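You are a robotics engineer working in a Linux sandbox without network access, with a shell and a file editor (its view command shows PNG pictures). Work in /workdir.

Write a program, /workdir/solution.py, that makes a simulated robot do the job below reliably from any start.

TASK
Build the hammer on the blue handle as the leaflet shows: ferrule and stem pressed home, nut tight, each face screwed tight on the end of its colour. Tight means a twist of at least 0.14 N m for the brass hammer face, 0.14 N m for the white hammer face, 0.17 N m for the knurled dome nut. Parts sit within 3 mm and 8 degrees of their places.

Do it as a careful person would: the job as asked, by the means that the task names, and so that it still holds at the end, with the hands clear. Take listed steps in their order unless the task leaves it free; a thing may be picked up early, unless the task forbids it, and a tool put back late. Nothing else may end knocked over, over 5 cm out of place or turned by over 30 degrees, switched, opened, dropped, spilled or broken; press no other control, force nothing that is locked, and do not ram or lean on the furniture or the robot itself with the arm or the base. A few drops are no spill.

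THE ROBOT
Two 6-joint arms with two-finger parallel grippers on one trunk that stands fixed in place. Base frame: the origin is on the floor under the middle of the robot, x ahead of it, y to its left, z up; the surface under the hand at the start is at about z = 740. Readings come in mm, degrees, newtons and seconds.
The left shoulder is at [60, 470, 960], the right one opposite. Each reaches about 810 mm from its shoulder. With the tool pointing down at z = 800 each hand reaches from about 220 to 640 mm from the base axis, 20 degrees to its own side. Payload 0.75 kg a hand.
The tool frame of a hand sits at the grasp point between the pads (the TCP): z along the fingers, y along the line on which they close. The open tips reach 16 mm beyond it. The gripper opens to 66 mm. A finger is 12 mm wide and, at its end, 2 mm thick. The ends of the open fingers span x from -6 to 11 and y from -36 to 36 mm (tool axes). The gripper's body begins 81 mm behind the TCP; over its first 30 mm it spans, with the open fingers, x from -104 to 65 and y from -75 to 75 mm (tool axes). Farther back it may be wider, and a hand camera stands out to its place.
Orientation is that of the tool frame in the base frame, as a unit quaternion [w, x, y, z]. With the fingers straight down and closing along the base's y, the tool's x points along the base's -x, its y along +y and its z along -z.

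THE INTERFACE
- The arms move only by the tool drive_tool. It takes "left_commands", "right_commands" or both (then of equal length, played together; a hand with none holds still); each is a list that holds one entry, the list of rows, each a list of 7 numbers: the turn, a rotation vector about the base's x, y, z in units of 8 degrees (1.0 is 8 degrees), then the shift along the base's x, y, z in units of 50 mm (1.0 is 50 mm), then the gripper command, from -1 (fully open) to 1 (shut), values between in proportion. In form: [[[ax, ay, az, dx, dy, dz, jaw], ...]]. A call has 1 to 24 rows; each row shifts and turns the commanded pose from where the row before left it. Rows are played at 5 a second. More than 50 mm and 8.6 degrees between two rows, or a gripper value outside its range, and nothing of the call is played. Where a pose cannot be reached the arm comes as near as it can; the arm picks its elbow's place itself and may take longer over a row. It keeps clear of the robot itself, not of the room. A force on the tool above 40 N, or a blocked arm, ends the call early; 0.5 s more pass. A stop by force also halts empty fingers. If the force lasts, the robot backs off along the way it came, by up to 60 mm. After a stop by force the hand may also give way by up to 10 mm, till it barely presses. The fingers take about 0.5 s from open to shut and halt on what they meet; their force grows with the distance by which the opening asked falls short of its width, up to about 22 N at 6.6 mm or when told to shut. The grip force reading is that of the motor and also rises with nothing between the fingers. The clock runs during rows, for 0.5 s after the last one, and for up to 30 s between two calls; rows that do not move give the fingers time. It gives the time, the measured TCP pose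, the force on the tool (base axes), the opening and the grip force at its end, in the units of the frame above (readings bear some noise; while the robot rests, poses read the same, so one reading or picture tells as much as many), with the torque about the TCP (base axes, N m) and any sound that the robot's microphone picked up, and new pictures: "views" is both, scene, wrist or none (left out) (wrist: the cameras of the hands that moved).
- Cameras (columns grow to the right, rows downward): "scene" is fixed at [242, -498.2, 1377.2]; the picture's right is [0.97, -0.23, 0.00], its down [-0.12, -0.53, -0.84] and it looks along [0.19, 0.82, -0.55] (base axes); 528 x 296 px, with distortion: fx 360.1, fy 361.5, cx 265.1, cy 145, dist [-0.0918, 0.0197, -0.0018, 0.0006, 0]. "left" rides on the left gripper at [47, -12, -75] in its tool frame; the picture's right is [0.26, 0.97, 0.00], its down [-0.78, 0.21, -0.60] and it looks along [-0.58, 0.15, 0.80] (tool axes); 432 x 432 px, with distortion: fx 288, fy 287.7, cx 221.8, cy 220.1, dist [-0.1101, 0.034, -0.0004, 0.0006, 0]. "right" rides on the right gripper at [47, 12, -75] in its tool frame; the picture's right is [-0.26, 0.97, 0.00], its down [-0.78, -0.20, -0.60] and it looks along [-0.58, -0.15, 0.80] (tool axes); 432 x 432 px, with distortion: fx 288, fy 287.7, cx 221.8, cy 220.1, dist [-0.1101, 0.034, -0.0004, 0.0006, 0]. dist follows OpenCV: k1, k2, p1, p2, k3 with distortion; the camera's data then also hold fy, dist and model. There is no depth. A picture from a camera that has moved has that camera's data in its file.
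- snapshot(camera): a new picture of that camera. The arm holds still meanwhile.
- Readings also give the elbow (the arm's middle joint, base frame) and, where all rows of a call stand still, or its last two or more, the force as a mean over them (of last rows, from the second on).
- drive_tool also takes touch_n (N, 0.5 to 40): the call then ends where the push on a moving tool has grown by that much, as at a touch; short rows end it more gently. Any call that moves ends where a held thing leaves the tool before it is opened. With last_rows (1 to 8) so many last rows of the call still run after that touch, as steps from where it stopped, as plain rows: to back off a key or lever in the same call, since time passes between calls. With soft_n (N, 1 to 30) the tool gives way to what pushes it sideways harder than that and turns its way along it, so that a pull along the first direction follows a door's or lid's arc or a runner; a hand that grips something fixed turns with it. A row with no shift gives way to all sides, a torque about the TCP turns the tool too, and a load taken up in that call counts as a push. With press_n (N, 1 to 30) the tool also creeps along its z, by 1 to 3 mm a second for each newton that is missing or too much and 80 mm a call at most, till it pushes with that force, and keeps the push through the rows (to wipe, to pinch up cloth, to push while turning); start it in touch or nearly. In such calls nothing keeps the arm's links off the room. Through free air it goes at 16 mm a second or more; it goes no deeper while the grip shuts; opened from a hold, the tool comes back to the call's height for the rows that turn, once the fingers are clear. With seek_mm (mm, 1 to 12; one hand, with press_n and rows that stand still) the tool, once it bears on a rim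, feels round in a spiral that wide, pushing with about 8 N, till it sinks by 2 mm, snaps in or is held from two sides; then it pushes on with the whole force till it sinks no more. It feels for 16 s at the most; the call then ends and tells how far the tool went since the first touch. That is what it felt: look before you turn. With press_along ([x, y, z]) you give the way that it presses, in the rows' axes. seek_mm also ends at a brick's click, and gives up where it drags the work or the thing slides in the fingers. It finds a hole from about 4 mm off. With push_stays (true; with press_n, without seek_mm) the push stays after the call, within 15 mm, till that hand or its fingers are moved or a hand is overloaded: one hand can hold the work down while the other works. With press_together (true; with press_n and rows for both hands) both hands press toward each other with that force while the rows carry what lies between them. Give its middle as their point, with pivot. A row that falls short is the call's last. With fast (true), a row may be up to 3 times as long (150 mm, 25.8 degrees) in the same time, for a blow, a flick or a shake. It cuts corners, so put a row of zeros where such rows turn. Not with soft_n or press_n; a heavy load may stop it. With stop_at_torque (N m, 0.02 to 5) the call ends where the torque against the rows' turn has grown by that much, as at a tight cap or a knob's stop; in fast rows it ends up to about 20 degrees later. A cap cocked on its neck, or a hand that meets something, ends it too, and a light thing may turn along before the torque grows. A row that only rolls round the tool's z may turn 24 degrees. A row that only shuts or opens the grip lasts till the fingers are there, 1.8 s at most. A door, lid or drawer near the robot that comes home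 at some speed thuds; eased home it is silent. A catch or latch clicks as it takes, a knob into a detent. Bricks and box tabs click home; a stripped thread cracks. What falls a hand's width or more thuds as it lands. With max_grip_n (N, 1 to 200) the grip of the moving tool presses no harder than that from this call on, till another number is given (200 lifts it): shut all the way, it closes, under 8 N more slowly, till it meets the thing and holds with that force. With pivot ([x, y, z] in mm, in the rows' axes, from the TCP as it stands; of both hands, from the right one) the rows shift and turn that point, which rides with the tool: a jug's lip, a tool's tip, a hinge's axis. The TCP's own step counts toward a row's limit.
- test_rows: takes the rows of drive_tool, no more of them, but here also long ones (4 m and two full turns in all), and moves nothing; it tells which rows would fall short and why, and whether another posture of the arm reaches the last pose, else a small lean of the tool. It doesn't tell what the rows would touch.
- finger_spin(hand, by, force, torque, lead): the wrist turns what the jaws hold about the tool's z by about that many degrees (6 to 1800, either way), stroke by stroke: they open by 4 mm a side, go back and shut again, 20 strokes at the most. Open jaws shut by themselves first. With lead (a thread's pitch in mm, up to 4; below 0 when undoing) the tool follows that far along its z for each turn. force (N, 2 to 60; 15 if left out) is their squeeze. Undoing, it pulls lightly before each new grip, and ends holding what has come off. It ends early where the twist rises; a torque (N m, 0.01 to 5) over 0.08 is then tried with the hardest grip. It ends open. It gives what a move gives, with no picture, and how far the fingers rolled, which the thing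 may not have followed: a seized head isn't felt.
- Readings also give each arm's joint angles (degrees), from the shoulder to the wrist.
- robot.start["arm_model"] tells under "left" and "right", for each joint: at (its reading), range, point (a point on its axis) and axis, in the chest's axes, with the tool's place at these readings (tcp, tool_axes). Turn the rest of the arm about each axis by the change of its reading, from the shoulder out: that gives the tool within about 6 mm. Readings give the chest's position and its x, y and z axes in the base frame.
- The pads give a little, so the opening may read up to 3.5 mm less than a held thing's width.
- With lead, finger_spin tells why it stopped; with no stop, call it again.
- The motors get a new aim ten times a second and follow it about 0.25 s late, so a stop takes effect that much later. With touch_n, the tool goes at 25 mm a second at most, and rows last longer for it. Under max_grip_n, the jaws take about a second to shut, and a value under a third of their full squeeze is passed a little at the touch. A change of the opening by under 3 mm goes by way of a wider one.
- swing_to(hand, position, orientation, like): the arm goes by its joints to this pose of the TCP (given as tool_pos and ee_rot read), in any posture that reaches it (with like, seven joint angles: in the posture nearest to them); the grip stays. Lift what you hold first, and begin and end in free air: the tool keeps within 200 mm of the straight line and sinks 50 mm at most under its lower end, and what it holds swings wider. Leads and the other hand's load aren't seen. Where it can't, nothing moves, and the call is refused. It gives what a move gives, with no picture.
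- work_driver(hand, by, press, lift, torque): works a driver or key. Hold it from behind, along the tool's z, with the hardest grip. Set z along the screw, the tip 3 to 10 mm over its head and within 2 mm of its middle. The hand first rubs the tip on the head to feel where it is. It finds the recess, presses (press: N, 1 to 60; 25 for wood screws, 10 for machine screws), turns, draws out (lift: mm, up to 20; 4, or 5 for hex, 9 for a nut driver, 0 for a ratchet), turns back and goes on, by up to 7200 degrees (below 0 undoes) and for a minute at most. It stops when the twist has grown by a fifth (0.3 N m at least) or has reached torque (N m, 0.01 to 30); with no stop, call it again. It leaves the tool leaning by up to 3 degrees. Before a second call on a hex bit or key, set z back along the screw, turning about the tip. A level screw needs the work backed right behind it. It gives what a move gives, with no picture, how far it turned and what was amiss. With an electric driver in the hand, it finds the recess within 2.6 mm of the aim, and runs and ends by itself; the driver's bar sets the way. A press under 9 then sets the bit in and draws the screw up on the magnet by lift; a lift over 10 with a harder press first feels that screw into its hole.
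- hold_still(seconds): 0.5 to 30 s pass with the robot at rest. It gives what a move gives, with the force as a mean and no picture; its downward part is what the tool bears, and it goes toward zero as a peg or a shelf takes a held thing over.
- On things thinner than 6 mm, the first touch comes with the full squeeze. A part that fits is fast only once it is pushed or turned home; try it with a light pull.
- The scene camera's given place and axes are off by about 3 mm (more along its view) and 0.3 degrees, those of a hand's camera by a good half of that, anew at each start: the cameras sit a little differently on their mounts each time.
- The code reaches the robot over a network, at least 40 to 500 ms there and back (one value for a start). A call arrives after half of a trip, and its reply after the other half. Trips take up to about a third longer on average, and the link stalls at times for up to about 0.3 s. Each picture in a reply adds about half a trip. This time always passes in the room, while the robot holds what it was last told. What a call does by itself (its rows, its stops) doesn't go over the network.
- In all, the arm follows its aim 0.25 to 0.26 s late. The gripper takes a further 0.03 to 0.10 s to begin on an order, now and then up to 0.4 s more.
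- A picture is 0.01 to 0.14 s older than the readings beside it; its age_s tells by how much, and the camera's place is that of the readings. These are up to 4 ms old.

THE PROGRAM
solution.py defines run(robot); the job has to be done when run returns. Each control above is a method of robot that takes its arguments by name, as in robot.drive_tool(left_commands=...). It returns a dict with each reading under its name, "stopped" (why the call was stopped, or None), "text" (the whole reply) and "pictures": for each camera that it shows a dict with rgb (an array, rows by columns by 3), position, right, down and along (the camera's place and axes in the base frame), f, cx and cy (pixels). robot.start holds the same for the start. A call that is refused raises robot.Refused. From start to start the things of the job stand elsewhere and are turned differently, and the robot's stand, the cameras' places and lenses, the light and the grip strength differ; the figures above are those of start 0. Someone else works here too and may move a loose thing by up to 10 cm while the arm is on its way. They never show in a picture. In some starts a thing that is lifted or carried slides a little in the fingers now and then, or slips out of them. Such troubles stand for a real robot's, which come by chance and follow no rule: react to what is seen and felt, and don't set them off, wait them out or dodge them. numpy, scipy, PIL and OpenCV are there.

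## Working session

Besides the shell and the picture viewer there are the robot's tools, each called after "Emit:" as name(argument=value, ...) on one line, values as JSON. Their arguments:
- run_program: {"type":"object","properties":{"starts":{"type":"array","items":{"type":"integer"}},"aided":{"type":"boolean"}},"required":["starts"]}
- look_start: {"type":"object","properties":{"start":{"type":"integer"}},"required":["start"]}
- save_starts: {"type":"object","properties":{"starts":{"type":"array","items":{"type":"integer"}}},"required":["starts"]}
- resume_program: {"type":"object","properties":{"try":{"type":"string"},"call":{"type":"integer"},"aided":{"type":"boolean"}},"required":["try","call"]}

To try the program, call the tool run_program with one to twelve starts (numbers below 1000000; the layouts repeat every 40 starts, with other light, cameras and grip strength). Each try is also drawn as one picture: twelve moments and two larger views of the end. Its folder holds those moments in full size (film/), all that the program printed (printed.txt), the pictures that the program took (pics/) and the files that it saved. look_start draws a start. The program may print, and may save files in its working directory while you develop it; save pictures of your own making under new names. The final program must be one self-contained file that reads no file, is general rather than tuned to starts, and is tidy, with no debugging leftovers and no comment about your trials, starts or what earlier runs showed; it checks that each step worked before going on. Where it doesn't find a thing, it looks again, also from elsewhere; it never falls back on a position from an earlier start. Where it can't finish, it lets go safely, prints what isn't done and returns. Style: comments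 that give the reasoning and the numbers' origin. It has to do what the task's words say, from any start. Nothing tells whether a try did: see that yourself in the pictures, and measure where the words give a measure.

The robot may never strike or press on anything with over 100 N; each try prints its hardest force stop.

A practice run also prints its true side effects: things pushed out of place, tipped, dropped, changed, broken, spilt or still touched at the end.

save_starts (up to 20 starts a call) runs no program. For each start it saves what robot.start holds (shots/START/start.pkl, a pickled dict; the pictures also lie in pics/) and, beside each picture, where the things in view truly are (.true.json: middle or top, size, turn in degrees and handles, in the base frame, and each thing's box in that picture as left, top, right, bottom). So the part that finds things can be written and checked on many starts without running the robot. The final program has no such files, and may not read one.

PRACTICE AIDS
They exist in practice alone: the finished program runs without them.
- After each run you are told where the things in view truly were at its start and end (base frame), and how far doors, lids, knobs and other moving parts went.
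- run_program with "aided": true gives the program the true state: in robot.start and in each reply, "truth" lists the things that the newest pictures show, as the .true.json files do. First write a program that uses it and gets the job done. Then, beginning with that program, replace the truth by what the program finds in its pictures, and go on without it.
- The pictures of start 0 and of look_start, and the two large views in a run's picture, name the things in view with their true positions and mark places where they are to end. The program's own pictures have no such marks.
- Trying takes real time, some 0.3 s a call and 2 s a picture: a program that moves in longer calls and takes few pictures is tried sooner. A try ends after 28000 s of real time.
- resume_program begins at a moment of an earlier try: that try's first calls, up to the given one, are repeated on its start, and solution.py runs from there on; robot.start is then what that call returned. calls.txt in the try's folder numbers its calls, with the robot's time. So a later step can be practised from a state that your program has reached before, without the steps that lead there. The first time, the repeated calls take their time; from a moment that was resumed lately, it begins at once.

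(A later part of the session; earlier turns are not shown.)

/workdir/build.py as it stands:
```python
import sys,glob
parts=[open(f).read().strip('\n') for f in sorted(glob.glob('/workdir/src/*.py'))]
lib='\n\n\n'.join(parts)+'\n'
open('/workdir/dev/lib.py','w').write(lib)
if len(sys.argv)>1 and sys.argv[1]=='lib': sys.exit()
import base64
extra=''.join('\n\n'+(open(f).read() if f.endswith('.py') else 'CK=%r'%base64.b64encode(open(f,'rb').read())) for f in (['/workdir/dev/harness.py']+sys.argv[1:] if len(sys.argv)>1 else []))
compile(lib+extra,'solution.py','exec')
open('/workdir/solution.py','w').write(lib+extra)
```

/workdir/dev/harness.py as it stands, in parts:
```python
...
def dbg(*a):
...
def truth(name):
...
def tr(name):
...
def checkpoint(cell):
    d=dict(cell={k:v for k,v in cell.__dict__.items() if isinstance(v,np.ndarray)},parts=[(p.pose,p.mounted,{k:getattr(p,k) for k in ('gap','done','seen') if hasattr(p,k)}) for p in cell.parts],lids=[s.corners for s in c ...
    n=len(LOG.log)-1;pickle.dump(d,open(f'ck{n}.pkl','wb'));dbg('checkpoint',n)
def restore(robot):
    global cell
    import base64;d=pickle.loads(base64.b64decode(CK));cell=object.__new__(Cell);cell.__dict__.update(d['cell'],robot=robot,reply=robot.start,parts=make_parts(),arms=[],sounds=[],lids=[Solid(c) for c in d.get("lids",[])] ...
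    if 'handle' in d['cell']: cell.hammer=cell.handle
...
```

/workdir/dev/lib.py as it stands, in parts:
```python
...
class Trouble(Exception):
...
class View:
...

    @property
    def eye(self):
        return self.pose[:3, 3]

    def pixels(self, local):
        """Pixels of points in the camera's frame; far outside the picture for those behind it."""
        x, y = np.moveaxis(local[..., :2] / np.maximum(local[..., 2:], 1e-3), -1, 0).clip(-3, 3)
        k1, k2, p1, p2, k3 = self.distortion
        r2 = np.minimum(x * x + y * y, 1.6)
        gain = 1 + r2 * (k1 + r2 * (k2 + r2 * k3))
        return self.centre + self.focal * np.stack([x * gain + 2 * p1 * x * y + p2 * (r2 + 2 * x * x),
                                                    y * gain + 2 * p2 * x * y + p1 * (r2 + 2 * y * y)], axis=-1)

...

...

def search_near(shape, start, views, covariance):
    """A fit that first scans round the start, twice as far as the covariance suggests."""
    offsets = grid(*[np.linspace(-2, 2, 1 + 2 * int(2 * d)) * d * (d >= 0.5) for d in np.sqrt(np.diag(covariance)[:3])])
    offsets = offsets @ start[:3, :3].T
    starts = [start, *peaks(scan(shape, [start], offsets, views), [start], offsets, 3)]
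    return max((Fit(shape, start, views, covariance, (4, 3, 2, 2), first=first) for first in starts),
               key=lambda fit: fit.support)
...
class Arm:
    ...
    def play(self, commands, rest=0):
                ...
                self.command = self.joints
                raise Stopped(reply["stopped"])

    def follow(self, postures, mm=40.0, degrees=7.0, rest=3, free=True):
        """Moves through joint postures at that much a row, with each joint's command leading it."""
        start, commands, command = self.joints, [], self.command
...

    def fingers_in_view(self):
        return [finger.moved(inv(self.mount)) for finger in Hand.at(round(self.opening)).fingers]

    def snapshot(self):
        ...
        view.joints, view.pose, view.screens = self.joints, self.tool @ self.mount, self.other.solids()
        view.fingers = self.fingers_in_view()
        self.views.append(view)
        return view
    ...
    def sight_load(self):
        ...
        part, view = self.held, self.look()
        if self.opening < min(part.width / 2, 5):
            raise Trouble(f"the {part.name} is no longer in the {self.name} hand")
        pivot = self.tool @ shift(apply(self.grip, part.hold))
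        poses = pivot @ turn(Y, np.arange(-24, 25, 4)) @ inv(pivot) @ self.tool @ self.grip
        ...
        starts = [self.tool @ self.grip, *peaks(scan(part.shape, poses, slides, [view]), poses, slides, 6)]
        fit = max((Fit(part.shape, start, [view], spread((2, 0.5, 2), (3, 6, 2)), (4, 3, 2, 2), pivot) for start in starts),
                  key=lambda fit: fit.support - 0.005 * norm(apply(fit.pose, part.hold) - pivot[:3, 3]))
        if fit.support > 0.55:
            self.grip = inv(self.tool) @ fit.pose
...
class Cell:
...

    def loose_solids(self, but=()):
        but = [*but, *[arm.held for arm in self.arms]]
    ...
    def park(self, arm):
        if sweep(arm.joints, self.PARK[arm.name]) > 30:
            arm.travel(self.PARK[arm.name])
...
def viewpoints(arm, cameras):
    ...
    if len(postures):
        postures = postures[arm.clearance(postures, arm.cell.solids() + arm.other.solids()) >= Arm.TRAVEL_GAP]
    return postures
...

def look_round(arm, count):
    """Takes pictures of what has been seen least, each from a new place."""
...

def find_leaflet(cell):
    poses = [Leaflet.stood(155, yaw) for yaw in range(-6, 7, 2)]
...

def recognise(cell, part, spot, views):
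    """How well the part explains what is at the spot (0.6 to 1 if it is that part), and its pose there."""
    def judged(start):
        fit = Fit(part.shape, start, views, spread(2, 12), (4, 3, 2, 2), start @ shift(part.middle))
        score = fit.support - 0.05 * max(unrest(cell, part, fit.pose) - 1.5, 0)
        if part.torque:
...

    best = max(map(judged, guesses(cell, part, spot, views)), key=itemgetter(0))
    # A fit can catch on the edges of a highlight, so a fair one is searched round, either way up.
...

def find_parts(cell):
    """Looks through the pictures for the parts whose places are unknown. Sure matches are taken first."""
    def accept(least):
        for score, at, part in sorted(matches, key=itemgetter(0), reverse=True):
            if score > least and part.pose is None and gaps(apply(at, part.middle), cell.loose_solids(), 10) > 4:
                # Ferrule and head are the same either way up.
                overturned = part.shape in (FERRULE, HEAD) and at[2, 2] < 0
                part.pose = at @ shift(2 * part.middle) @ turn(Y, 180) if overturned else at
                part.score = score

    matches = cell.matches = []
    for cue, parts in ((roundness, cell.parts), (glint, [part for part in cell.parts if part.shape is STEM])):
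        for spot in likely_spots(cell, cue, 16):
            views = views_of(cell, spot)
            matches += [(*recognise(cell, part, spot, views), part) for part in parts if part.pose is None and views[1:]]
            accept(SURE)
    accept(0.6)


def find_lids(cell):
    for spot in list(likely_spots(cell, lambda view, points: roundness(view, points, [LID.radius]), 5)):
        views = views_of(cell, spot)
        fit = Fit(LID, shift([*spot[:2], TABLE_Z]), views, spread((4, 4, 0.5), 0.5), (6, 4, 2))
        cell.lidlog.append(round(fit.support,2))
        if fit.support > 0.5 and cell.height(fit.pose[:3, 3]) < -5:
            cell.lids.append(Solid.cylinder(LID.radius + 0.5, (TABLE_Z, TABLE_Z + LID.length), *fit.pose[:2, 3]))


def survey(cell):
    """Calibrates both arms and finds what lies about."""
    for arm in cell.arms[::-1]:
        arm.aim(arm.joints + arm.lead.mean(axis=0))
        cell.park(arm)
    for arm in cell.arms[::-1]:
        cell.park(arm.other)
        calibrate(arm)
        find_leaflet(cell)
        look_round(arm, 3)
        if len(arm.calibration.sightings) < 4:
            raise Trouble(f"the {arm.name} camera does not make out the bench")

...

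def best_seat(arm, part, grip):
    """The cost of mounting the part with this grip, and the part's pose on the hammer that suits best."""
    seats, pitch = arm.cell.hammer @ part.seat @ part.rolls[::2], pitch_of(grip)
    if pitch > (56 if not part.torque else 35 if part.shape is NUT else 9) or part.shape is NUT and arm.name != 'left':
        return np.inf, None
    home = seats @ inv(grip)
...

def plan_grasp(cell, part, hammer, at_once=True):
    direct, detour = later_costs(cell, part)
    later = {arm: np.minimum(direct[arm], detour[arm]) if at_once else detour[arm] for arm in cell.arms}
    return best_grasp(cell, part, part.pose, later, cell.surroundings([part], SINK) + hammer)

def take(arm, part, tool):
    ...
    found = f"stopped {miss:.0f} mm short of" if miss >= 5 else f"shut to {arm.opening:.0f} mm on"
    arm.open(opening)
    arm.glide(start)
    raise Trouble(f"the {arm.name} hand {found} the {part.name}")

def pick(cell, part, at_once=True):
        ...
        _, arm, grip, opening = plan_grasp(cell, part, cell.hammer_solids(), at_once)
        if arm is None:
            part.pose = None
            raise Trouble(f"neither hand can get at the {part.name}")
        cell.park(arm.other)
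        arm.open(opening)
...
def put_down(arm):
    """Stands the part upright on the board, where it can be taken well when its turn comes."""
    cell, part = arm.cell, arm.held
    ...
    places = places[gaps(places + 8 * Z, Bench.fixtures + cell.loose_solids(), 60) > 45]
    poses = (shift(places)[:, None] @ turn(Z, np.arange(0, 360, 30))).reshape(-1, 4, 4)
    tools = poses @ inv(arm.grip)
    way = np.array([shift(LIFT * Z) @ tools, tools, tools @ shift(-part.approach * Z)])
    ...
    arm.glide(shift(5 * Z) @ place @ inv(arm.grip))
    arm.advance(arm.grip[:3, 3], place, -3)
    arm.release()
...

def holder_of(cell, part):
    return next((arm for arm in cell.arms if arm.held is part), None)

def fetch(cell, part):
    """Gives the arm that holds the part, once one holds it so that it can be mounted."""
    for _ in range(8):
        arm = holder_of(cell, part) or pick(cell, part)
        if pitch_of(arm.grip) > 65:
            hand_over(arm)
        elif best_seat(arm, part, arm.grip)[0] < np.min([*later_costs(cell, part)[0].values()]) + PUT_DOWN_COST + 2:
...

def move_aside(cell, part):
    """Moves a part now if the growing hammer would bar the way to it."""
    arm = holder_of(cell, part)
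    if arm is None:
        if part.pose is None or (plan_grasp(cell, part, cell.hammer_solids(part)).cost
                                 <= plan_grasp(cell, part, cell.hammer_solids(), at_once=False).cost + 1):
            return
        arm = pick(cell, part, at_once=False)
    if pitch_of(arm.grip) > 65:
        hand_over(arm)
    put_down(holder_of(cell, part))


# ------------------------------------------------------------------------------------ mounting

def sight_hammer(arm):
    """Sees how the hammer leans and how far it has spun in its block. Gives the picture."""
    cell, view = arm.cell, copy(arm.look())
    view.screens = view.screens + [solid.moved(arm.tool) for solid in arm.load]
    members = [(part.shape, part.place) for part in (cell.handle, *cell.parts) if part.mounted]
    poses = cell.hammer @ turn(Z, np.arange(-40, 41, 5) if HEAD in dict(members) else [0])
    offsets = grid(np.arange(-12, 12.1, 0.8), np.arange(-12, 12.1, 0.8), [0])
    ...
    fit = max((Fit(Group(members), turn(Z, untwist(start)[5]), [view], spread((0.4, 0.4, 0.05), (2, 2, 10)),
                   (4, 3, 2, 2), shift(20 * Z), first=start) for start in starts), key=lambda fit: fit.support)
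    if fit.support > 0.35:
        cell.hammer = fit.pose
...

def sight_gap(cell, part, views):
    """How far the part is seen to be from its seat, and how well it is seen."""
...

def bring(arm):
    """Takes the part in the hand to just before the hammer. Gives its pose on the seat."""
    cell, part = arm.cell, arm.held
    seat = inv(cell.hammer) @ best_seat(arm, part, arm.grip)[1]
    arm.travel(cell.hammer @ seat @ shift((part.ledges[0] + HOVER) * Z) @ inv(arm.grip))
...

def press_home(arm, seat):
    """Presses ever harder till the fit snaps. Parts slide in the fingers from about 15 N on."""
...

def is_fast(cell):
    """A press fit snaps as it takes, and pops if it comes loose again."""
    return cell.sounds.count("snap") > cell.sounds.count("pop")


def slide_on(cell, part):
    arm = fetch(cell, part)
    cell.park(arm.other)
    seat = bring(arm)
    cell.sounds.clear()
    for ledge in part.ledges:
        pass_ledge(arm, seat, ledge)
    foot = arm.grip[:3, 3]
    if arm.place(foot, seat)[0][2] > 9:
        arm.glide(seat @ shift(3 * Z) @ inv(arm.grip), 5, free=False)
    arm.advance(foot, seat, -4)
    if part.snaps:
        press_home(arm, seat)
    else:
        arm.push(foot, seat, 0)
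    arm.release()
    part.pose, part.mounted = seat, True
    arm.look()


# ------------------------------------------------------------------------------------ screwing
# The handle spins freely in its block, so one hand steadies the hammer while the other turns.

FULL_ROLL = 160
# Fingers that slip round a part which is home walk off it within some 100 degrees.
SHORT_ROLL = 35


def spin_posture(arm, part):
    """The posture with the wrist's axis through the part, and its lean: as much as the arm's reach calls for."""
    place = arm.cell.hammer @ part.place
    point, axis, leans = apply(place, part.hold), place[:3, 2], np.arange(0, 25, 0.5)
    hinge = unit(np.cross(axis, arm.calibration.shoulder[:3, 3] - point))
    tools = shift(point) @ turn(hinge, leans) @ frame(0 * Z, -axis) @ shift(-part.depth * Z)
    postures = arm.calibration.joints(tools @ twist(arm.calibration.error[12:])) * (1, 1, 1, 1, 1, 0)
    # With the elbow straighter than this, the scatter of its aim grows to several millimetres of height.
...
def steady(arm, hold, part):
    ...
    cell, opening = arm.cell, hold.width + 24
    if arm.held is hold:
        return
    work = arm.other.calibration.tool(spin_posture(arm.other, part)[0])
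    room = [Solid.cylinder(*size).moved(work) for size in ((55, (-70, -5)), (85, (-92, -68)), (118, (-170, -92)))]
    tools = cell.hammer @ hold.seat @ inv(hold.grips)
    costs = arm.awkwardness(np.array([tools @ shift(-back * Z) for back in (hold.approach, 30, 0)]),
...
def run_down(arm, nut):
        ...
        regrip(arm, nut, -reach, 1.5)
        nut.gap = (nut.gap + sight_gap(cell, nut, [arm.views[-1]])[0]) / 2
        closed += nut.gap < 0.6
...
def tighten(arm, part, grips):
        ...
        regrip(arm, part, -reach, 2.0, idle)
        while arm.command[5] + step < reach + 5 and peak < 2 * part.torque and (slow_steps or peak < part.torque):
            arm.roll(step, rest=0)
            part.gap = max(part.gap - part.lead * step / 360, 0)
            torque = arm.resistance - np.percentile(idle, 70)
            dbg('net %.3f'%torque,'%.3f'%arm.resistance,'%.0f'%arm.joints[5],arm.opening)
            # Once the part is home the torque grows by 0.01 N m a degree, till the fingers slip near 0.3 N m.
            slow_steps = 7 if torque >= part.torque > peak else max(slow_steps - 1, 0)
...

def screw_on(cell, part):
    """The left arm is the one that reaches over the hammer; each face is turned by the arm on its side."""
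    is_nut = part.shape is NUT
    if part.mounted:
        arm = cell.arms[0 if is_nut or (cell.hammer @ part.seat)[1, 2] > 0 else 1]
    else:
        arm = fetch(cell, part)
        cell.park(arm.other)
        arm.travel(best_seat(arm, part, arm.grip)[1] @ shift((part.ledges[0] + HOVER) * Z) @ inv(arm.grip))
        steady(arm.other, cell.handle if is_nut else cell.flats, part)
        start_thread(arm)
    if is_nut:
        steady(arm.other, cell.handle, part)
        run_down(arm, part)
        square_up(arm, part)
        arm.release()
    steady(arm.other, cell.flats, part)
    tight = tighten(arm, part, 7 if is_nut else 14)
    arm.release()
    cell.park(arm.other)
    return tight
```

View /workdir/v/a.png

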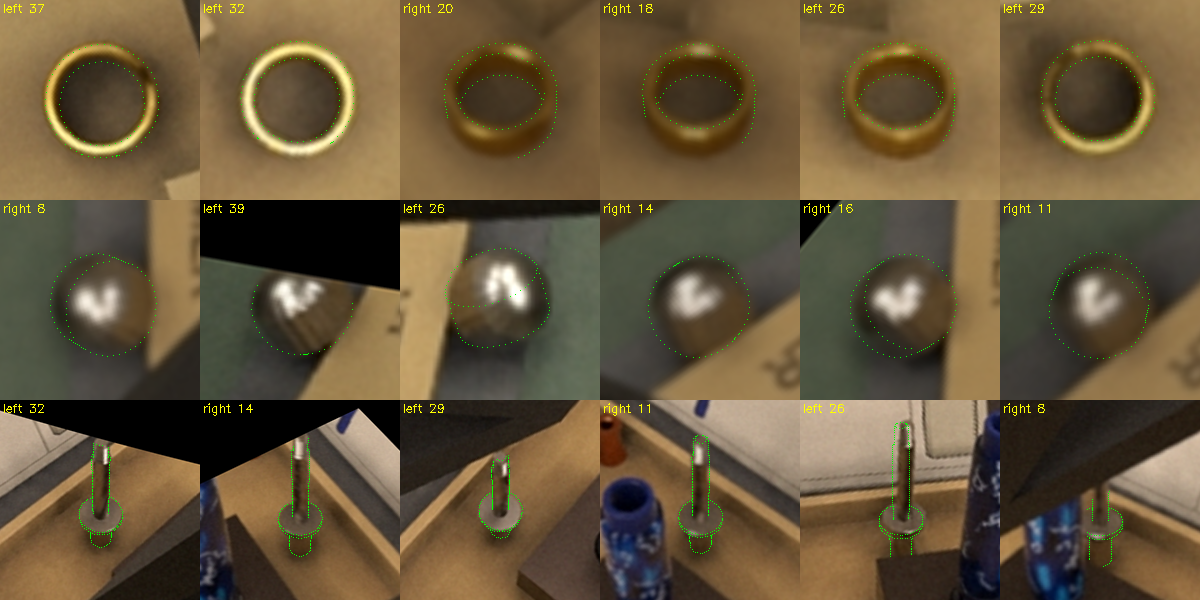

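```bash
cd /workdir && grep -ho "heard[^|]*" runs/04[013]*/dbg.txt | sort | uniq -c; python3 - <<'E'
from dev.ed import sub
s=open('src/h_finding.py').read()
a=s.index('def look_round(arm, count):');b=s.index('def find_leaflet(cell):')
s=s[:a]+'''def go_to_look(arm, targets, distance, elevations, worth):
    """Points the camera at one of the targets from where the picture is worth most, set against the way there."""
    cell, random, trial = arm.cell, arm.cell.random, copy(arm.views[-1])
    cell.park(arm.other)
    trial.fingers, trial.screens = arm.fingers_in_view(WIDE_OPEN), cell.screens()

    def gain(posture):
        trial.pose = arm.calibration.tool(posture) @ arm.mount
        return worth(trial) / (3000 + sweep(posture, arm.joints))

    outward = heading(random.uniform(0, 360, 600), random.uniform(*elevations, 600))
    cameras = frame(random.choice(targets, 600) + distance * outward, -outward) @ turn(Z, random.uniform(0, 360, 600))
    arm.travel(max(viewpoints(arm, cameras), key=gain, default=cell.PARK[arm.name]))
    if arm.jaw > -1 and not arm.held:
        arm.open(WIDE_OPEN)


def look_round(arm):
    """Takes three pictures of the places that have been seen least."""
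    cell = arm.cell
    points = floor_points(cell, 20) + 6 * Z
    for _ in range(3):
        wanted = 0.5 ** np.sum([view.sees(points, cell.screens()) for view in cell.views], axis=0)
        go_to_look(arm, points, 290, (60, 90),
                   lambda view: np.sum(wanted * view.sees(points) / norm(points - view.eye, axis=1) ** 3))
        cell.views.append(arm.look())


def look_closely(cell, spot):
    """Takes three pictures of the spot from nearby, each from another side."""
    arm, sides = min(cell.arms, key=lambda arm: norm(arm.calibration.shoulder[:3, 3] - spot)), [-Z]
    for _ in range(3):
        go_to_look(arm, [spot], 180, (50, 85), lambda view: view.sees(spot + circle(20, 0, 12)[0]).mean()
                   * min(angle(view.eye - spot, np.array(sides)).min(), 45))
        cell.views.append(arm.look())
        sides.append(cell.views[-1].eye - spot)


'''+s[b:]
a=s.index('def find_parts(cell):')
s=s[:a]+'''def find_parts(cell):
    """Looks through the pictures for the missing parts. A doubtful match counts only after a closer look."""
    def is_open(part, at):
        return part in cell.missing and gaps(apply(at, part.middle), cell.loose_solids(), 10) > 4

    def accept(matches, least):
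        matches.sort(key=itemgetter(0), reverse=True)
        for score, at, part in matches:
            if score > least and is_open(part, at):
                overturned = part.shape in (FERRULE, HEAD) and at[2, 2] < 0  # these are the same either way up
                part.pose = at @ shift(2 * part.middle) @ turn(Y, 180) if overturned else at

    far, near = [], []
    for cue in (roundness, glint):
        for spot in likely_spots(cell, cue, 16):
            views = views_of(cell, spot)
            far += [(*recognise(cell, part, spot, views), part) for part in cell.missing
                    if views and (cue is roundness or part.shape is STEM)]
            accept(far, SURE)
    for score, at, part in far:
        if score > 0.45 and is_open(part, at) and sum(match[2] is part for match in near) < 3:
            spot = apply(at, part.middle)
            look_closely(cell, spot)
            near.append((*recognise(cell, part, spot, views_of(cell, spot)[:4], [at]), part))
            accept(near, (SURE + FAIR) / 2)
    accept(near, FAIR)


def find_lids(cell):
    for spot in likely_spots(cell, partial(roundness, radii=[LID.radius]), 4):
        fit = Fit(LID, shift([*spot[:2], TABLE_Z]), views_of(cell, spot), spread((4, 4, 0.5), 0.5), (6, 4, 2))
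        if fit.support > 0.48 and gaps(fit.pose[:3, 3], cell.lids + [Bench.board], 30) > 20:
            cell.lids.append(Solid.cylinder(LID.radius + 0.5, (TABLE_Z, TABLE_Z + LID.length), *fit.pose[:2, 3]))


def locate(cell, part):
    """Finds what is missing in new pictures, and keeps looking from elsewhere if this part is among it."""
    for count in range(3):
        if part in cell.missing or cell.missing and not count:
            for arm in cell.arms:
                look_round(arm)
            find_parts(cell)
    if part in cell.missing:
        raise Trouble(f"the {part.name} is nowhere to be seen")


def still_there(cell, part, view):
    """Corrects the part's place by the picture. Tells whether it and its neighbours lie as they were thought to."""
    before, view = part.pose, copy(view)
    screens = view.screens + cell.screens()
    for other in cell.parts:
        if other.pose is not None and not other.mounted:
            view.screens = screens + cell.loose_solids([other])
            fit = search_near(other.shape, other.pose, [view], spread((2.5, 2.5, 0.3), (0.5, 0.5, 3)),
                              shift(apply(other.pose, other.middle)))
            if fit.count > 50 and fit.support < (0.42 if other is part else 0.25):
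                cell.forget(other)
            elif other is part:
                part.pose = fit.pose
    return bool(cell.views) and norm(apply(part.pose, part.middle) - apply(before, part.middle)) < 4


def survey(cell):
    """Calibrates both arms and finds what lies about."""
    for arm in cell.arms[::-1]:
        arm.aim(arm.joints + arm.lead.mean(axis=0))
        cell.park(arm)
    for arm in cell.arms[::-1]:
        cell.park(arm.other)
        calibrate(arm)
        find_leaflet(cell)
        look_round(arm)
        if len(arm.calibration.sightings) < 4:
            raise Trouble(f"the {arm.name} camera does not make out the bench")
    find_lids(cell)
    find_parts(cell)
'''
open('src/h_finding.py','w').write(s)
sub('h','''    before, view = part.pose, copy(view)
''','''    before, missing, view = apply(part.pose, part.middle), cell.missing, copy(view)
''')
sub('h','bool(cell.views) and norm(apply(part.pose, part.middle) - apply(before, part.middle)) < 4','cell.missing == missing and norm(apply(part.pose, part.middle) - before) < 4')
sub('h','def recognise(cell, part, spot, views):','def recognise(cell, part, spot, views, hunches=()):')
sub('h','map(judged, guesses(cell, part, spot, views))','map(judged, [*guesses(cell, part, spot, views), *hunches])')
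sub('h','score = fit.support - 0.05 * max(unrest(cell, part, fit.pose) - 1.5, 0)','score = fit.support - 0.05 * max(unrest(cell, part, fit.pose) - 1.5, 0) - 0.12 * max(3 - len(views), 0)')
sub('h','''        postures = postures[arm.clearance(postures, arm.cell.solids() + arm.other.solids()) >= Arm.TRAVEL_GAP]''','''        postures = postures[arm.clearance(postures, arm.cell.solids() + arm.other.solids(), WIDE_OPEN) >= Arm.TRAVEL_GAP]''')
# vision
sub('c','''def search_near(shape, start, views, covariance):''','''def search_near(shape, start, views, covariance, pivot=None):''')
sub('c','offsets = offsets @ start[:3, :3].T','offsets = offsets @ (start if pivot is None else pivot)[:3, :3].T')
sub('c','covariance, (4, 3, 2, 2), first=first)','covariance, (4, 3, 2, 2), pivot, first=first)')
# arm
sub('e','''    def fingers_in_view(self):
        return [finger.moved(inv(self.mount)) for finger in Hand.at(round(self.opening)).fingers]''','''    def fingers_in_view(self, opening):
        return [finger.moved(inv(self.mount)) for finger in Hand.at(round(opening)).fingers]''')
sub('e','''        view.fingers = self.fingers_in_view()
        self.views''','''        view.fingers = self.fingers_in_view(self.opening)
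        self.views''')
sub('e','view.fingers = self.fingers_in_view()','view.fingers = self.fingers_in_view(WIDE_OPEN)')
sub('e','''    @property
    def other(self):''','''    @property
    def has_lost_hold(self):
        """Whether the fingers have shut further than they can on what they held, even at its very edge."""
        return self.held is not None and self.opening < 0.6 * self.held.width - 1.5

    @property
    def other(self):''')
sub('e','''                raise Stopped(reply["stopped"])
''','''                raise Stopped(reply["stopped"])
        if self.jaw == 1 and self.has_lost_hold:
            raise Stopped(f"the {self.held.name} is no longer in the {self.name} hand")
''')
sub('e','''        if self.opening < min(part.width / 2, 5):
            raise Trouble(f"the {part.name} is no longer in the {self.name} hand")
''','')
sub('e','''        fit = max((Fit(part.shape, start, [view], spread((2, 0.5, 2), (3, 6, 2)), (4, 3, 2, 2), pivot) for start in starts),
                  key=lambda fit: fit.support - 0.005 * norm(apply(fit.pose, part.hold) - pivot[:3, 3]))
''','''        freedom = spread((2, 0.5, 2), (1.5, 1, 1) if part.shape is NUT else (3, 4, 2))  # a dome shows little of its lean
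        # Bright metal has many false edges, so a change has to be seen the better the bigger it is.
        fit = max((Fit(part.shape, start, [view], freedom, (4, 3, 2, 2), pivot) for start in starts),
                  key=lambda fit: fit.support - 0.03 * norm(apply(fit.pose, part.hold) - pivot[:3, 3]) ** 0.5
                  - 0.005 * angle(fit.pose[:3, 2], starts[0][:3, 2]))
''')
# cell
sub('g','''    def loose_solids(self''','''    @property
    def missing(self):
        return [part for part in self.parts if part.pose is None and not part.mounted and not self.holder_of(part)]

    def holder_of(self, part):
        return next((arm for arm in self.arms if arm.held is part), None)

    def forget(self, part):
        part.pose, part.mounted, part.gap, self.views = None, False, 0.0, []

    def loose_solids(self''')
sub('g','''        if sweep(arm.joints, self.PARK[arm.name]) > 30:''','''        if sweep(arm.joints, self.PARK[arm.name]) > 30:''')
# handling
s=open('src/i_handling.py').read()
a=s.index('def holder_of(cell, part):');b=s.index('def fetch(')
s=(s[:a]+s[b:]).replace('holder_of(cell, part)','cell.holder_of(part)')
a=s.index('def move_aside(')
s=s[:a]+'''def move_aside(cell, part):
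    arm = cell.holder_of(part) or pick(cell, part, at_once=False)
    if pitch_of(arm.grip) > 65:
        hand_over(arm)
    put_down(cell.holder_of(part))


def lay_ready(cell, part):
    """Moves a part now if the growing hammer would bar the way to it."""
    if cell.holder_of(part) or part.pose is not None and (
            plan_grasp(cell, part, cell.hammer_solids(part)).cost
            > plan_grasp(cell, part, cell.hammer_solids(), at_once=False).cost + 1):
        move_aside(cell, part)
'''
open('src/i_handling.py','w').write(s)
sub('i','''    arm.open(opening)
    arm.glide(start)
''','''    if not part.mounted:
        arm.cell.forget(part)
    arm.open(opening)
    arm.glide(start)
''')
sub('i','''        if arm is None:
            part.pose = None
            raise Trouble(f"neither hand can get at the {part.name}")
''','''        if arm is None:
            cell.forget(part)
            raise Trouble(f"neither hand can get at the {part.name}")
''')
sub('i','''    """Gives the arm that holds the part, once one holds it so that it can be mounted."""
''','''    """Gives the arm that holds the part, once one holds it so that it can be mounted."""
    for other in cell.parts:
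        if other is not part and not other.mounted and (cell.holder_of(other) or bars_the_way(cell, other, part)):
            move_aside(cell, other)
''')
sub('i','''def fetch(''','''def bars_the_way(cell, other, part):
    if other.pose is None or part.pose is None or cell.holder_of(part) or norm((other.pose - part.pose)[:3, 3]) > 80:
        return False
    with_it, without = (plan_grasp(cell, part, cell.hammer_solids(), but=but).cost for but in ([], [other]))
    return with_it > without + 4 * PUT_DOWN_COST


def fetch(''')
sub('i','def plan_grasp(cell, part, hammer, at_once=True):','def plan_grasp(cell, part, hammer, at_once=True, but=()):')
sub('i','later, cell.surroundings([part], SINK) + hammer)','later, cell.surroundings([part, *but], SINK) + hammer)')
sub('i','''    poses = (shift(places)[:, None] @ turn(Z, np.arange(0, 360, 30))).reshape(-1, 4, 4)
''','''    attitude = turn(X, 180) @ arm.grip  # under a hand that points straight down
    axis = Z if pitch_of(arm.grip) < 65 else -Z if pitch_of(arm.grip) > 130 else attitude[:3, 2] * (1, 1, 0)
    attitude = frame(0 * Z, axis, np.cross(attitude[:3, 1], axis) + attitude[:3, 0]) @ shift(-part.middle)
    attitude = shift(-apply(attitude, part.skin)[:, 2].min() * Z) @ attitude
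    poses = (shift(places)[:, None] @ turn(Z, np.arange(0, 360, 30)) @ attitude).reshape(-1, 4, 4)
''')
sub('i','''Stands the part upright on the board, where it can be taken well when its turn comes."""''','''Sets the part on the board, upright if the grip allows, where it can be taken well when its turn comes."""''')
sub('i','arm.advance(arm.grip[:3, 3], place, -3)','arm.advance(arm.grip[:3, 3], shift(place[:3, 3]), -3)')
sub('i','''    if pitch > (56 if not part.torque else 35 if part.shape is NUT else 9) or part.shape is NUT and arm.name != 'left':
        return np.inf, None''','''    if pitch > (56 if not part.torque else 35 if part.shape is NUT else 9) or part.torque and arm is not turner(arm.cell, part):
        return np.inf, None''')
sub('i','''def best_seat(''','''def turner(cell, part):
    """The arm that screws the part on: the one that its end faces, or the nearer one if it faces up."""
    end = apply(cell.hammer @ part.seat, 400 * Z)
    return min(cell.arms, key=lambda arm: norm(arm.calibration.shoulder[:3, 3] - end))


def best_seat(''')
# mounting
s=open('src/j_mounting.py').read()
a=s.index('def press_home(')
s=s[:a]+'''def is_fast(cell):
    """Whether all press fits so far hold: each snaps as it takes, and pops if it comes loose again."""
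    return cell.sounds.count("snap") - cell.sounds.count("pop") >= sum(part.snaps and part.mounted for part in cell.parts)


def press_home(arm, point, seat):
    """Presses ever harder till the fits have snapped. Parts slide in the fingers from about 15 N on."""
    for newtons in (5, 9, 13):
        if not is_fast(arm.cell):
            arm.push(point, seat, newtons)
    arm.push(point, seat, 0)


def lower(arm, seat):
    """Takes the part in the hand down onto its seat, and lets go of it there."""
    part, foot = arm.held, arm.grip[:3, 3]
    for ledge in part.ledges:
        if arm.place(foot, seat)[0][2] > ledge - 2.5:
            pass_ledge(arm, seat, ledge)
    part.mounted = True
    if arm.place(foot, seat)[0][2] > 9:
        arm.glide(seat @ shift(3 * Z) @ inv(arm.grip), 5, free=False)
    arm.advance(foot, seat, -4)
    press_home(arm, foot, seat)
    part.gap = 0.0
    arm.release()


def retake(cell, part):
    """Grips a part again that is on the hammer but not home. Gives the arm and the part's pose on the seat."""
    costs = later_costs(cell, part)[0]
    arm = min(costs, key=lambda arm: costs[arm].min())
    grip = part.grips[costs[arm].argmin()]
    seat = inv(cell.hammer) @ seat_for(arm, part, grip)
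    cell.park(arm.other)
    arm.travel(cell.hammer @ seat @ shift(part.gap * Z) @ inv(grip) @ shift(-part.approach * Z))
    arm.open(part.widest + 14)
    sight_hammer(arm)
    part.pose = cell.hammer @ seat @ shift(part.gap * Z)
    take(arm, part, part.pose @ inv(grip))
    return arm, cell.hammer @ seat


def slide_on(cell, part):
    """Puts the part on, and presses it again till it is seen to be home and, if it is a press fit, heard to be fast."""
    if not part.mounted:
        arm = fetch(cell, part)
        cell.park(arm.other)
        lower(arm, bring(arm))
    elif not is_home(cell, part) or not is_fast(cell):
        lower(*retake(cell, part))
    if not is_home(cell, part) or not is_fast(cell):
        raise Trouble(f"the {part.name} is {part.gap:.1f} mm from its seat, {'fast' if is_fast(cell) else 'with no snap'}")
'''
a=s.index('def sight_gap(');b=s.index('def bring(')
s=s[:a]+'''def sight_gap(cell, part, view, gaps_tried):
    """How far the part is seen to be from its seat, and how well it is seen."""
    seat = cell.hammer @ part.seat
    poses = seat @ shift(np.outer(gaps_tried, Z))
    starts = [cell.hammer @ part.place, *peaks(scan(part.shape, poses, np.zeros((1, 3)), [view]), poses, np.zeros((1, 3)), 3)]
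    fit = max((Fit(part.shape, start, [view], spread((0.3, 0.3, 3), 0.5), (4, 3, 2, 2)) for start in starts),
              key=lambda fit: fit.support * min(fit.count, 60))
    return (inv(seat) @ fit.pose)[2, 3], fit.support * min(fit.count / 60, 1)


def is_home(cell, part):
    """Measures the part's gap from the side. A picture that does not show it home is backed by two more."""
    seat, sightings, sides = cell.hammer @ part.seat, [], [-Z]
    spot = apply(seat, part.middle)
    arm = min(cell.arms, key=lambda arm: norm(arm.tool[:3, 3] - spot))
    for _ in range(3):
        go_to_look(arm, [spot], 170, (0, 70), lambda view: np.sin(np.radians(angle(view.eye - spot, seat[:3, 2]))) ** 2
                   * min(angle(view.eye - spot, np.array(sides)).min(), 30))
        view = sight_hammer(arm, part)
        sides.append(view.eye - spot)
        gap, support = sight_gap(cell, part, view, np.arange(-2, part.ledges[0] + 4, 0.7))
        if support > 0.45:
            sightings.append(gap)
            part.gap = max(np.median(sightings), 0)
            if part.gap < HOME:
                return True
    if not sightings:
        cell.forget(part)
        raise Trouble(f"the {part.name} is not seen on the hammer")
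    return False


def seat_for(arm, part, grip):
    cost, seat = best_seat(arm, part, grip)
    if not np.isfinite(cost):
        raise Trouble(f"the {part.name} cannot be put on as it lies in the {arm.name} hand")
    return seat


'''+s[b:]
open('src/j_mounting.py','w').write(s)
sub('j','seat = inv(cell.hammer) @ best_seat(arm, part, arm.grip)[1]','seat = inv(cell.hammer) @ seat_for(arm, part, arm.grip)')
sub('j','''def sight_hammer(arm):
    """Sees how the hammer leans and how far it has spun in its block. Gives the picture."""''','''HOME = 1.5  # half the gap that the task allows


def sight_hammer(arm, but=None):
    """Sees how the hammer leans and how far it has spun in its block. Gives the picture."""''')
sub('j','''for part in (cell.handle, *cell.parts) if part.mounted]''','''for part in (cell.handle, *cell.parts)
               if part.mounted and (part is not but or part.shape is HEAD)]  # the head alone shows the spin''')
sub('j','''first=start) for start in starts), key=lambda fit: fit.support)''','''first=start) for start in starts),
              key=lambda fit: fit.support - 0.003 * abs(untwist(inv(cell.hammer) @ fit.pose)[5]))''')
# screwing
sub('k','''sight_gap(cell, nut, [arm.views[-1]])[0]) / 2''','''sight_gap(cell, nut, arm.views[-1], np.arange(-2, 10, 0.7))[0]) / 2''')
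sub('k','''        while arm.command[5] + step < reach + 5 and peak < 2 * part.torque and (slow_steps or peak < part.torque):
            arm.roll(step, rest=0)
''','''        while arm.command[5] + step < reach + 5 and peak < 2 * part.torque and (slow_steps or peak < part.torque):
            try:
                arm.roll(step, rest=0)
            except Stopped:
                break
''')
sub('k','''            dbg('net %.3f'%torque,'%.3f'%arm.resistance,'%.0f'%arm.joints[5],arm.opening)
''','')
s=open('src/k_screwing.py').read()
a=s.index('def screw_on(')
s=s[:a]+'''def screw_on(cell, part):
    """Screws the part on till it is felt to be tight and seen to be home."""
    is_nut, arm = part.shape is NUT, turner(cell, part)
    if part.mounted:
        is_home(cell, part)
    else:
        fetch(cell, part)
        cell.park(arm.other)
        arm.travel(seat_for(arm, part, arm.grip) @ shift((part.ledges[0] + HOVER) * Z) @ inv(arm.grip))
        steady(arm.other, cell.handle if is_nut else cell.flats, part)
        start_thread(arm)
    if is_nut:
        steady(arm.other, cell.handle, part)
        run_down(arm, part)
        square_up(arm, part)
        arm.release()
    steady(arm.other, cell.flats, part)
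    tight = tighten(arm, part, 7 if is_nut else 14)
    if is_nut and not is_fast(cell):
        press_home(arm, Hand.TIP * Z, cell.hammer)
    arm.release()
    cell.park(arm.other)
    if not is_home(cell, part) or not tight:
        raise Trouble(f"the {part.name} is {part.gap:.1f} mm from its seat and {'feels' if tight else 'does not feel'} tight")
'''
open('src/k_screwing.py','w').write(s)
sub('k','''    if arm.held is hold:
        return
''','''    if arm.held is hold:
        return
    if not arm.other.held:
        cell.park(arm.other)
''')
open('src/l_job.py','w').write('''# ------------------------------------------------------------------------------------- the job

def recover(cell):
    """Gets both hands clear of the hammer after trouble. A hand that still has a loose part keeps it."""
    for arm in sorted(cell.arms, key=lambda arm: arm.held not in cell.parts):  # the steadying hand lets go last
        part = arm.held
        if part is None:
            continue
        seat = cell.hammer @ part.seat
        foot = arm.place(arm.grip[:3, 3], seat)[0]
        way_out = part.ledges[0] + HOVER - foot[2] if norm(foot[:2]) < 12 and foot[2] > -10 else 0
        if part.mounted:
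            arm.release()
        elif arm.has_lost_hold:
            cell.forget(part)
            part.mounted = way_out > 0  # it may have dropped into place, so the hammer is looked at first
            arm.release()
        elif way_out > 0:
            arm.glide(shift(way_out * seat[:3, 2]) @ arm.tool)


def persist(step, cell, *arguments, tries=5):
    """Does a step, and takes it up again from how things then stand if it runs into trouble. Tells whether it worked."""
    for _ in range(tries):
        try:
            recover(cell)
            step(cell, *arguments)
            return True
        except Trouble as trouble:
            print(f"Trouble: {trouble}")
    return False


def clear_away(cell, arm):
    """Leaves the hand empty and out of the way."""
    if arm.held:
        put_down(arm)
    cell.park(arm)


def run(robot):
    cell = Cell(robot)
    undone = list(cell.parts)
    if persist(survey, cell):
        for part in cell.parts[1:]:
            persist(lay_ready, cell, part, tries=3)
        for part in cell.parts:
            if persist(screw_on if part.torque else slide_on, cell, part):
                undone.remove(part)
            elif not (part.torque and part.mounted):  # the screwed parts do not rest on one another
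                break
    for arm in cell.arms:
        persist(clear_away, cell, arm, tries=3)
    print(f"Not done: {', '.join(part.name for part in undone)}." if undone else "The hammer is built.")
''')
E
cat > dev/x17.py <<'E'
def err(p,at):
    if p.name not in LOG.truth: return ''
    tilt=angle(at[:3,2],Z);tilt=180-tilt if p.name=='white face' else tilt
    return 'e %.1f t %d/%d'%(norm(apply(at,p.middle)-truth(p.name)),tilt,LOG.truth[p.name]['tilt'])
_rec=recognise
def recognise(cell,p,spot,views,h=()):
    r=_rec(cell,p,spot,views,h)
    if r[0]>0.6 or h: dbg('match','NEAR' if h else '',p.name,'%.2f'%r[0],apply(r[1],p.middle).round(),len(views),err(p,r[1]))
    if h: note('near',name=p.name,spot=spot,views=[v.n for v in views],pose=r[1])
    return r
_sn=search_near
def search_near(shape,start,views,*a):
    f=_sn(shape,start,views,*a);n=[p.name for p in CELL.parts if p.shape is shape][0]
    if f.count>50 and (f.support<.5 or norm(start[:3,3]-views[0].eye)<190): dbg('seen',n,f.count,'%.2f'%f.support,f.move[:3].round(1))
    return f
_sg=sight_gap
def sight_gap(cell,p,v,g):
    r=_sg(cell,p,v,g);dbg('gap',p.name,'%.1f sup %.2f'%r,'ang %.0f'%angle(v.eye-(cell.hammer@p.seat)[:3,3],(cell.hammer@p.seat)[:3,2]),tr(p.name)[6:50]);return r
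_survey=survey
def survey(cell):
    global CELL
    CELL=cell;_survey(cell);note('survey',views=[v.n for v in cell.views],leaflet=cell.leaflet);dbg('lids',len(cell.lids),'missing',[p.name for p in cell.missing])
_persist=persist
def persist(step,cell,*a,**k):
    def s(*x):
        try: step(*x)
        except Trouble as t: dbg('TROUBLE',t,'@',' '.join(f.name for f in traceback.extract_tb(t.__traceback__) if len(f.name)>2));checkpoint(cell);raise
    r=_persist(s,cell,*a,**k)
    if step.__name__ in('slide_on','screw_on','survey'): dbg('DONE' if r else 'FAILED',*[p.name for p in a]);checkpoint(cell)
    return r
_roll=Arm.roll
def roll(a,d,rest=1):
    _roll(a,d,rest)
    if rest==0 and a.jaw==1: LOG.f.write('%d '%(100*a.resistance))
Arm.roll=roll
for n_ in ('look_closely','locate','retake','move_aside'): wrap(n_)
if 'CK' in globals():
    def main(robot):
        global CELL
        CELL=cell=restore(robot)
        for a in cell.arms: a.snapshot()
        if not cell.parts[0].mounted:
            for part in cell.parts[1:]: persist(lay_ready, cell, part, tries=3)
        for p in cell.parts[globals().get('FIRST',0):globals().get('LAST',7)]:
            if not persist(screw_on if p.torque else slide_on,cell,p): break
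        for arm in cell.arms: persist(clear_away, cell, arm, tries=3)
E
python3 - <<'E'
from dev.ed import sub
sub('dev/harness.py','sounds=[],','sounds=d.get("sounds",["snap"]*2),')
sub('dev/harness.py','lids=[s.corners for','sounds=cell.sounds,lids=[s.corners for')
E
python3 build.py dev/x17.py; python3 -m pyflakes dev/lib.py 2>/dev/null
```

```text
     10 heard: snap
      1 heard: thud 
```

```bash
cd /workdir && python3 - <<'E'
from dev.ed import sub
sub('l','''        if part is None:
            continue
        seat = cell.hammer @ part.seat
        foot = arm.place(arm.grip[:3, 3], seat)[0]
        way_out = part.ledges[0] + HOVER - foot[2] if norm(foot[:2]) < 12 and foot[2] > -10 else 0
        if part.mounted:
            arm.release()
        elif arm.has_lost_hold:
            cell.forget(part)
            part.mounted = way_out > 0  # it may have dropped into place, so the hammer is looked at first
            arm.release()
        elif way_out > 0:
            arm.glide(shift(way_out * seat[:3, 2]) @ arm.tool)
''','''        if part and part.mounted:
            arm.release()
        elif part:
            seat = cell.hammer @ part.seat
            foot = arm.place(arm.grip[:3, 3], seat)[0]
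            way_out = part.ledges[0] + HOVER - foot[2] if norm(foot[:2]) < 12 and foot[2] > -10 else 0
            if arm.has_lost_hold:
                cell.forget(part)
                part.mounted = way_out > 0  # it may have dropped into place, so the hammer is looked at first
                arm.release()
            elif way_out > 0:
                arm.glide(shift(way_out * seat[:3, 2]) @ arm.tool)
''')
sub('i','''        if other is not part and not other.mounted and (cell.holder_of(other) or bars_the_way(cell, other, part)):''','''        if other is not part and not other.mounted and bars_the_way(cell, other, part):''')
sub('i','''    for _ in range(4):
        locate(cell, part)
''','''    for arm in cell.arms:
        if arm.held:
            put_down(arm)
    for _ in range(4):
        locate(cell, part)
''')
E
cat >> build.py <<'E'
import dis,builtins,types
ns={};exec(compile(lib+extra,'solution.py','exec'),ns)
def walk(c):
    for i in dis.get_instructions(c):
        if i.opname=='LOAD_GLOBAL' and i.argval not in ns and not hasattr(builtins,i.argval) and i.argval not in('LOG','CK','CELL','cell'): print('UNDEFINED',i.argval,c.co_name)
    for k in c.co_consts:
        if isinstance(k,types.CodeType): walk(k)
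walk(compile(lib+extra,'solution.py','exec'))
E
python3 build.py dev/x17.py
```

```text
(no output)
```

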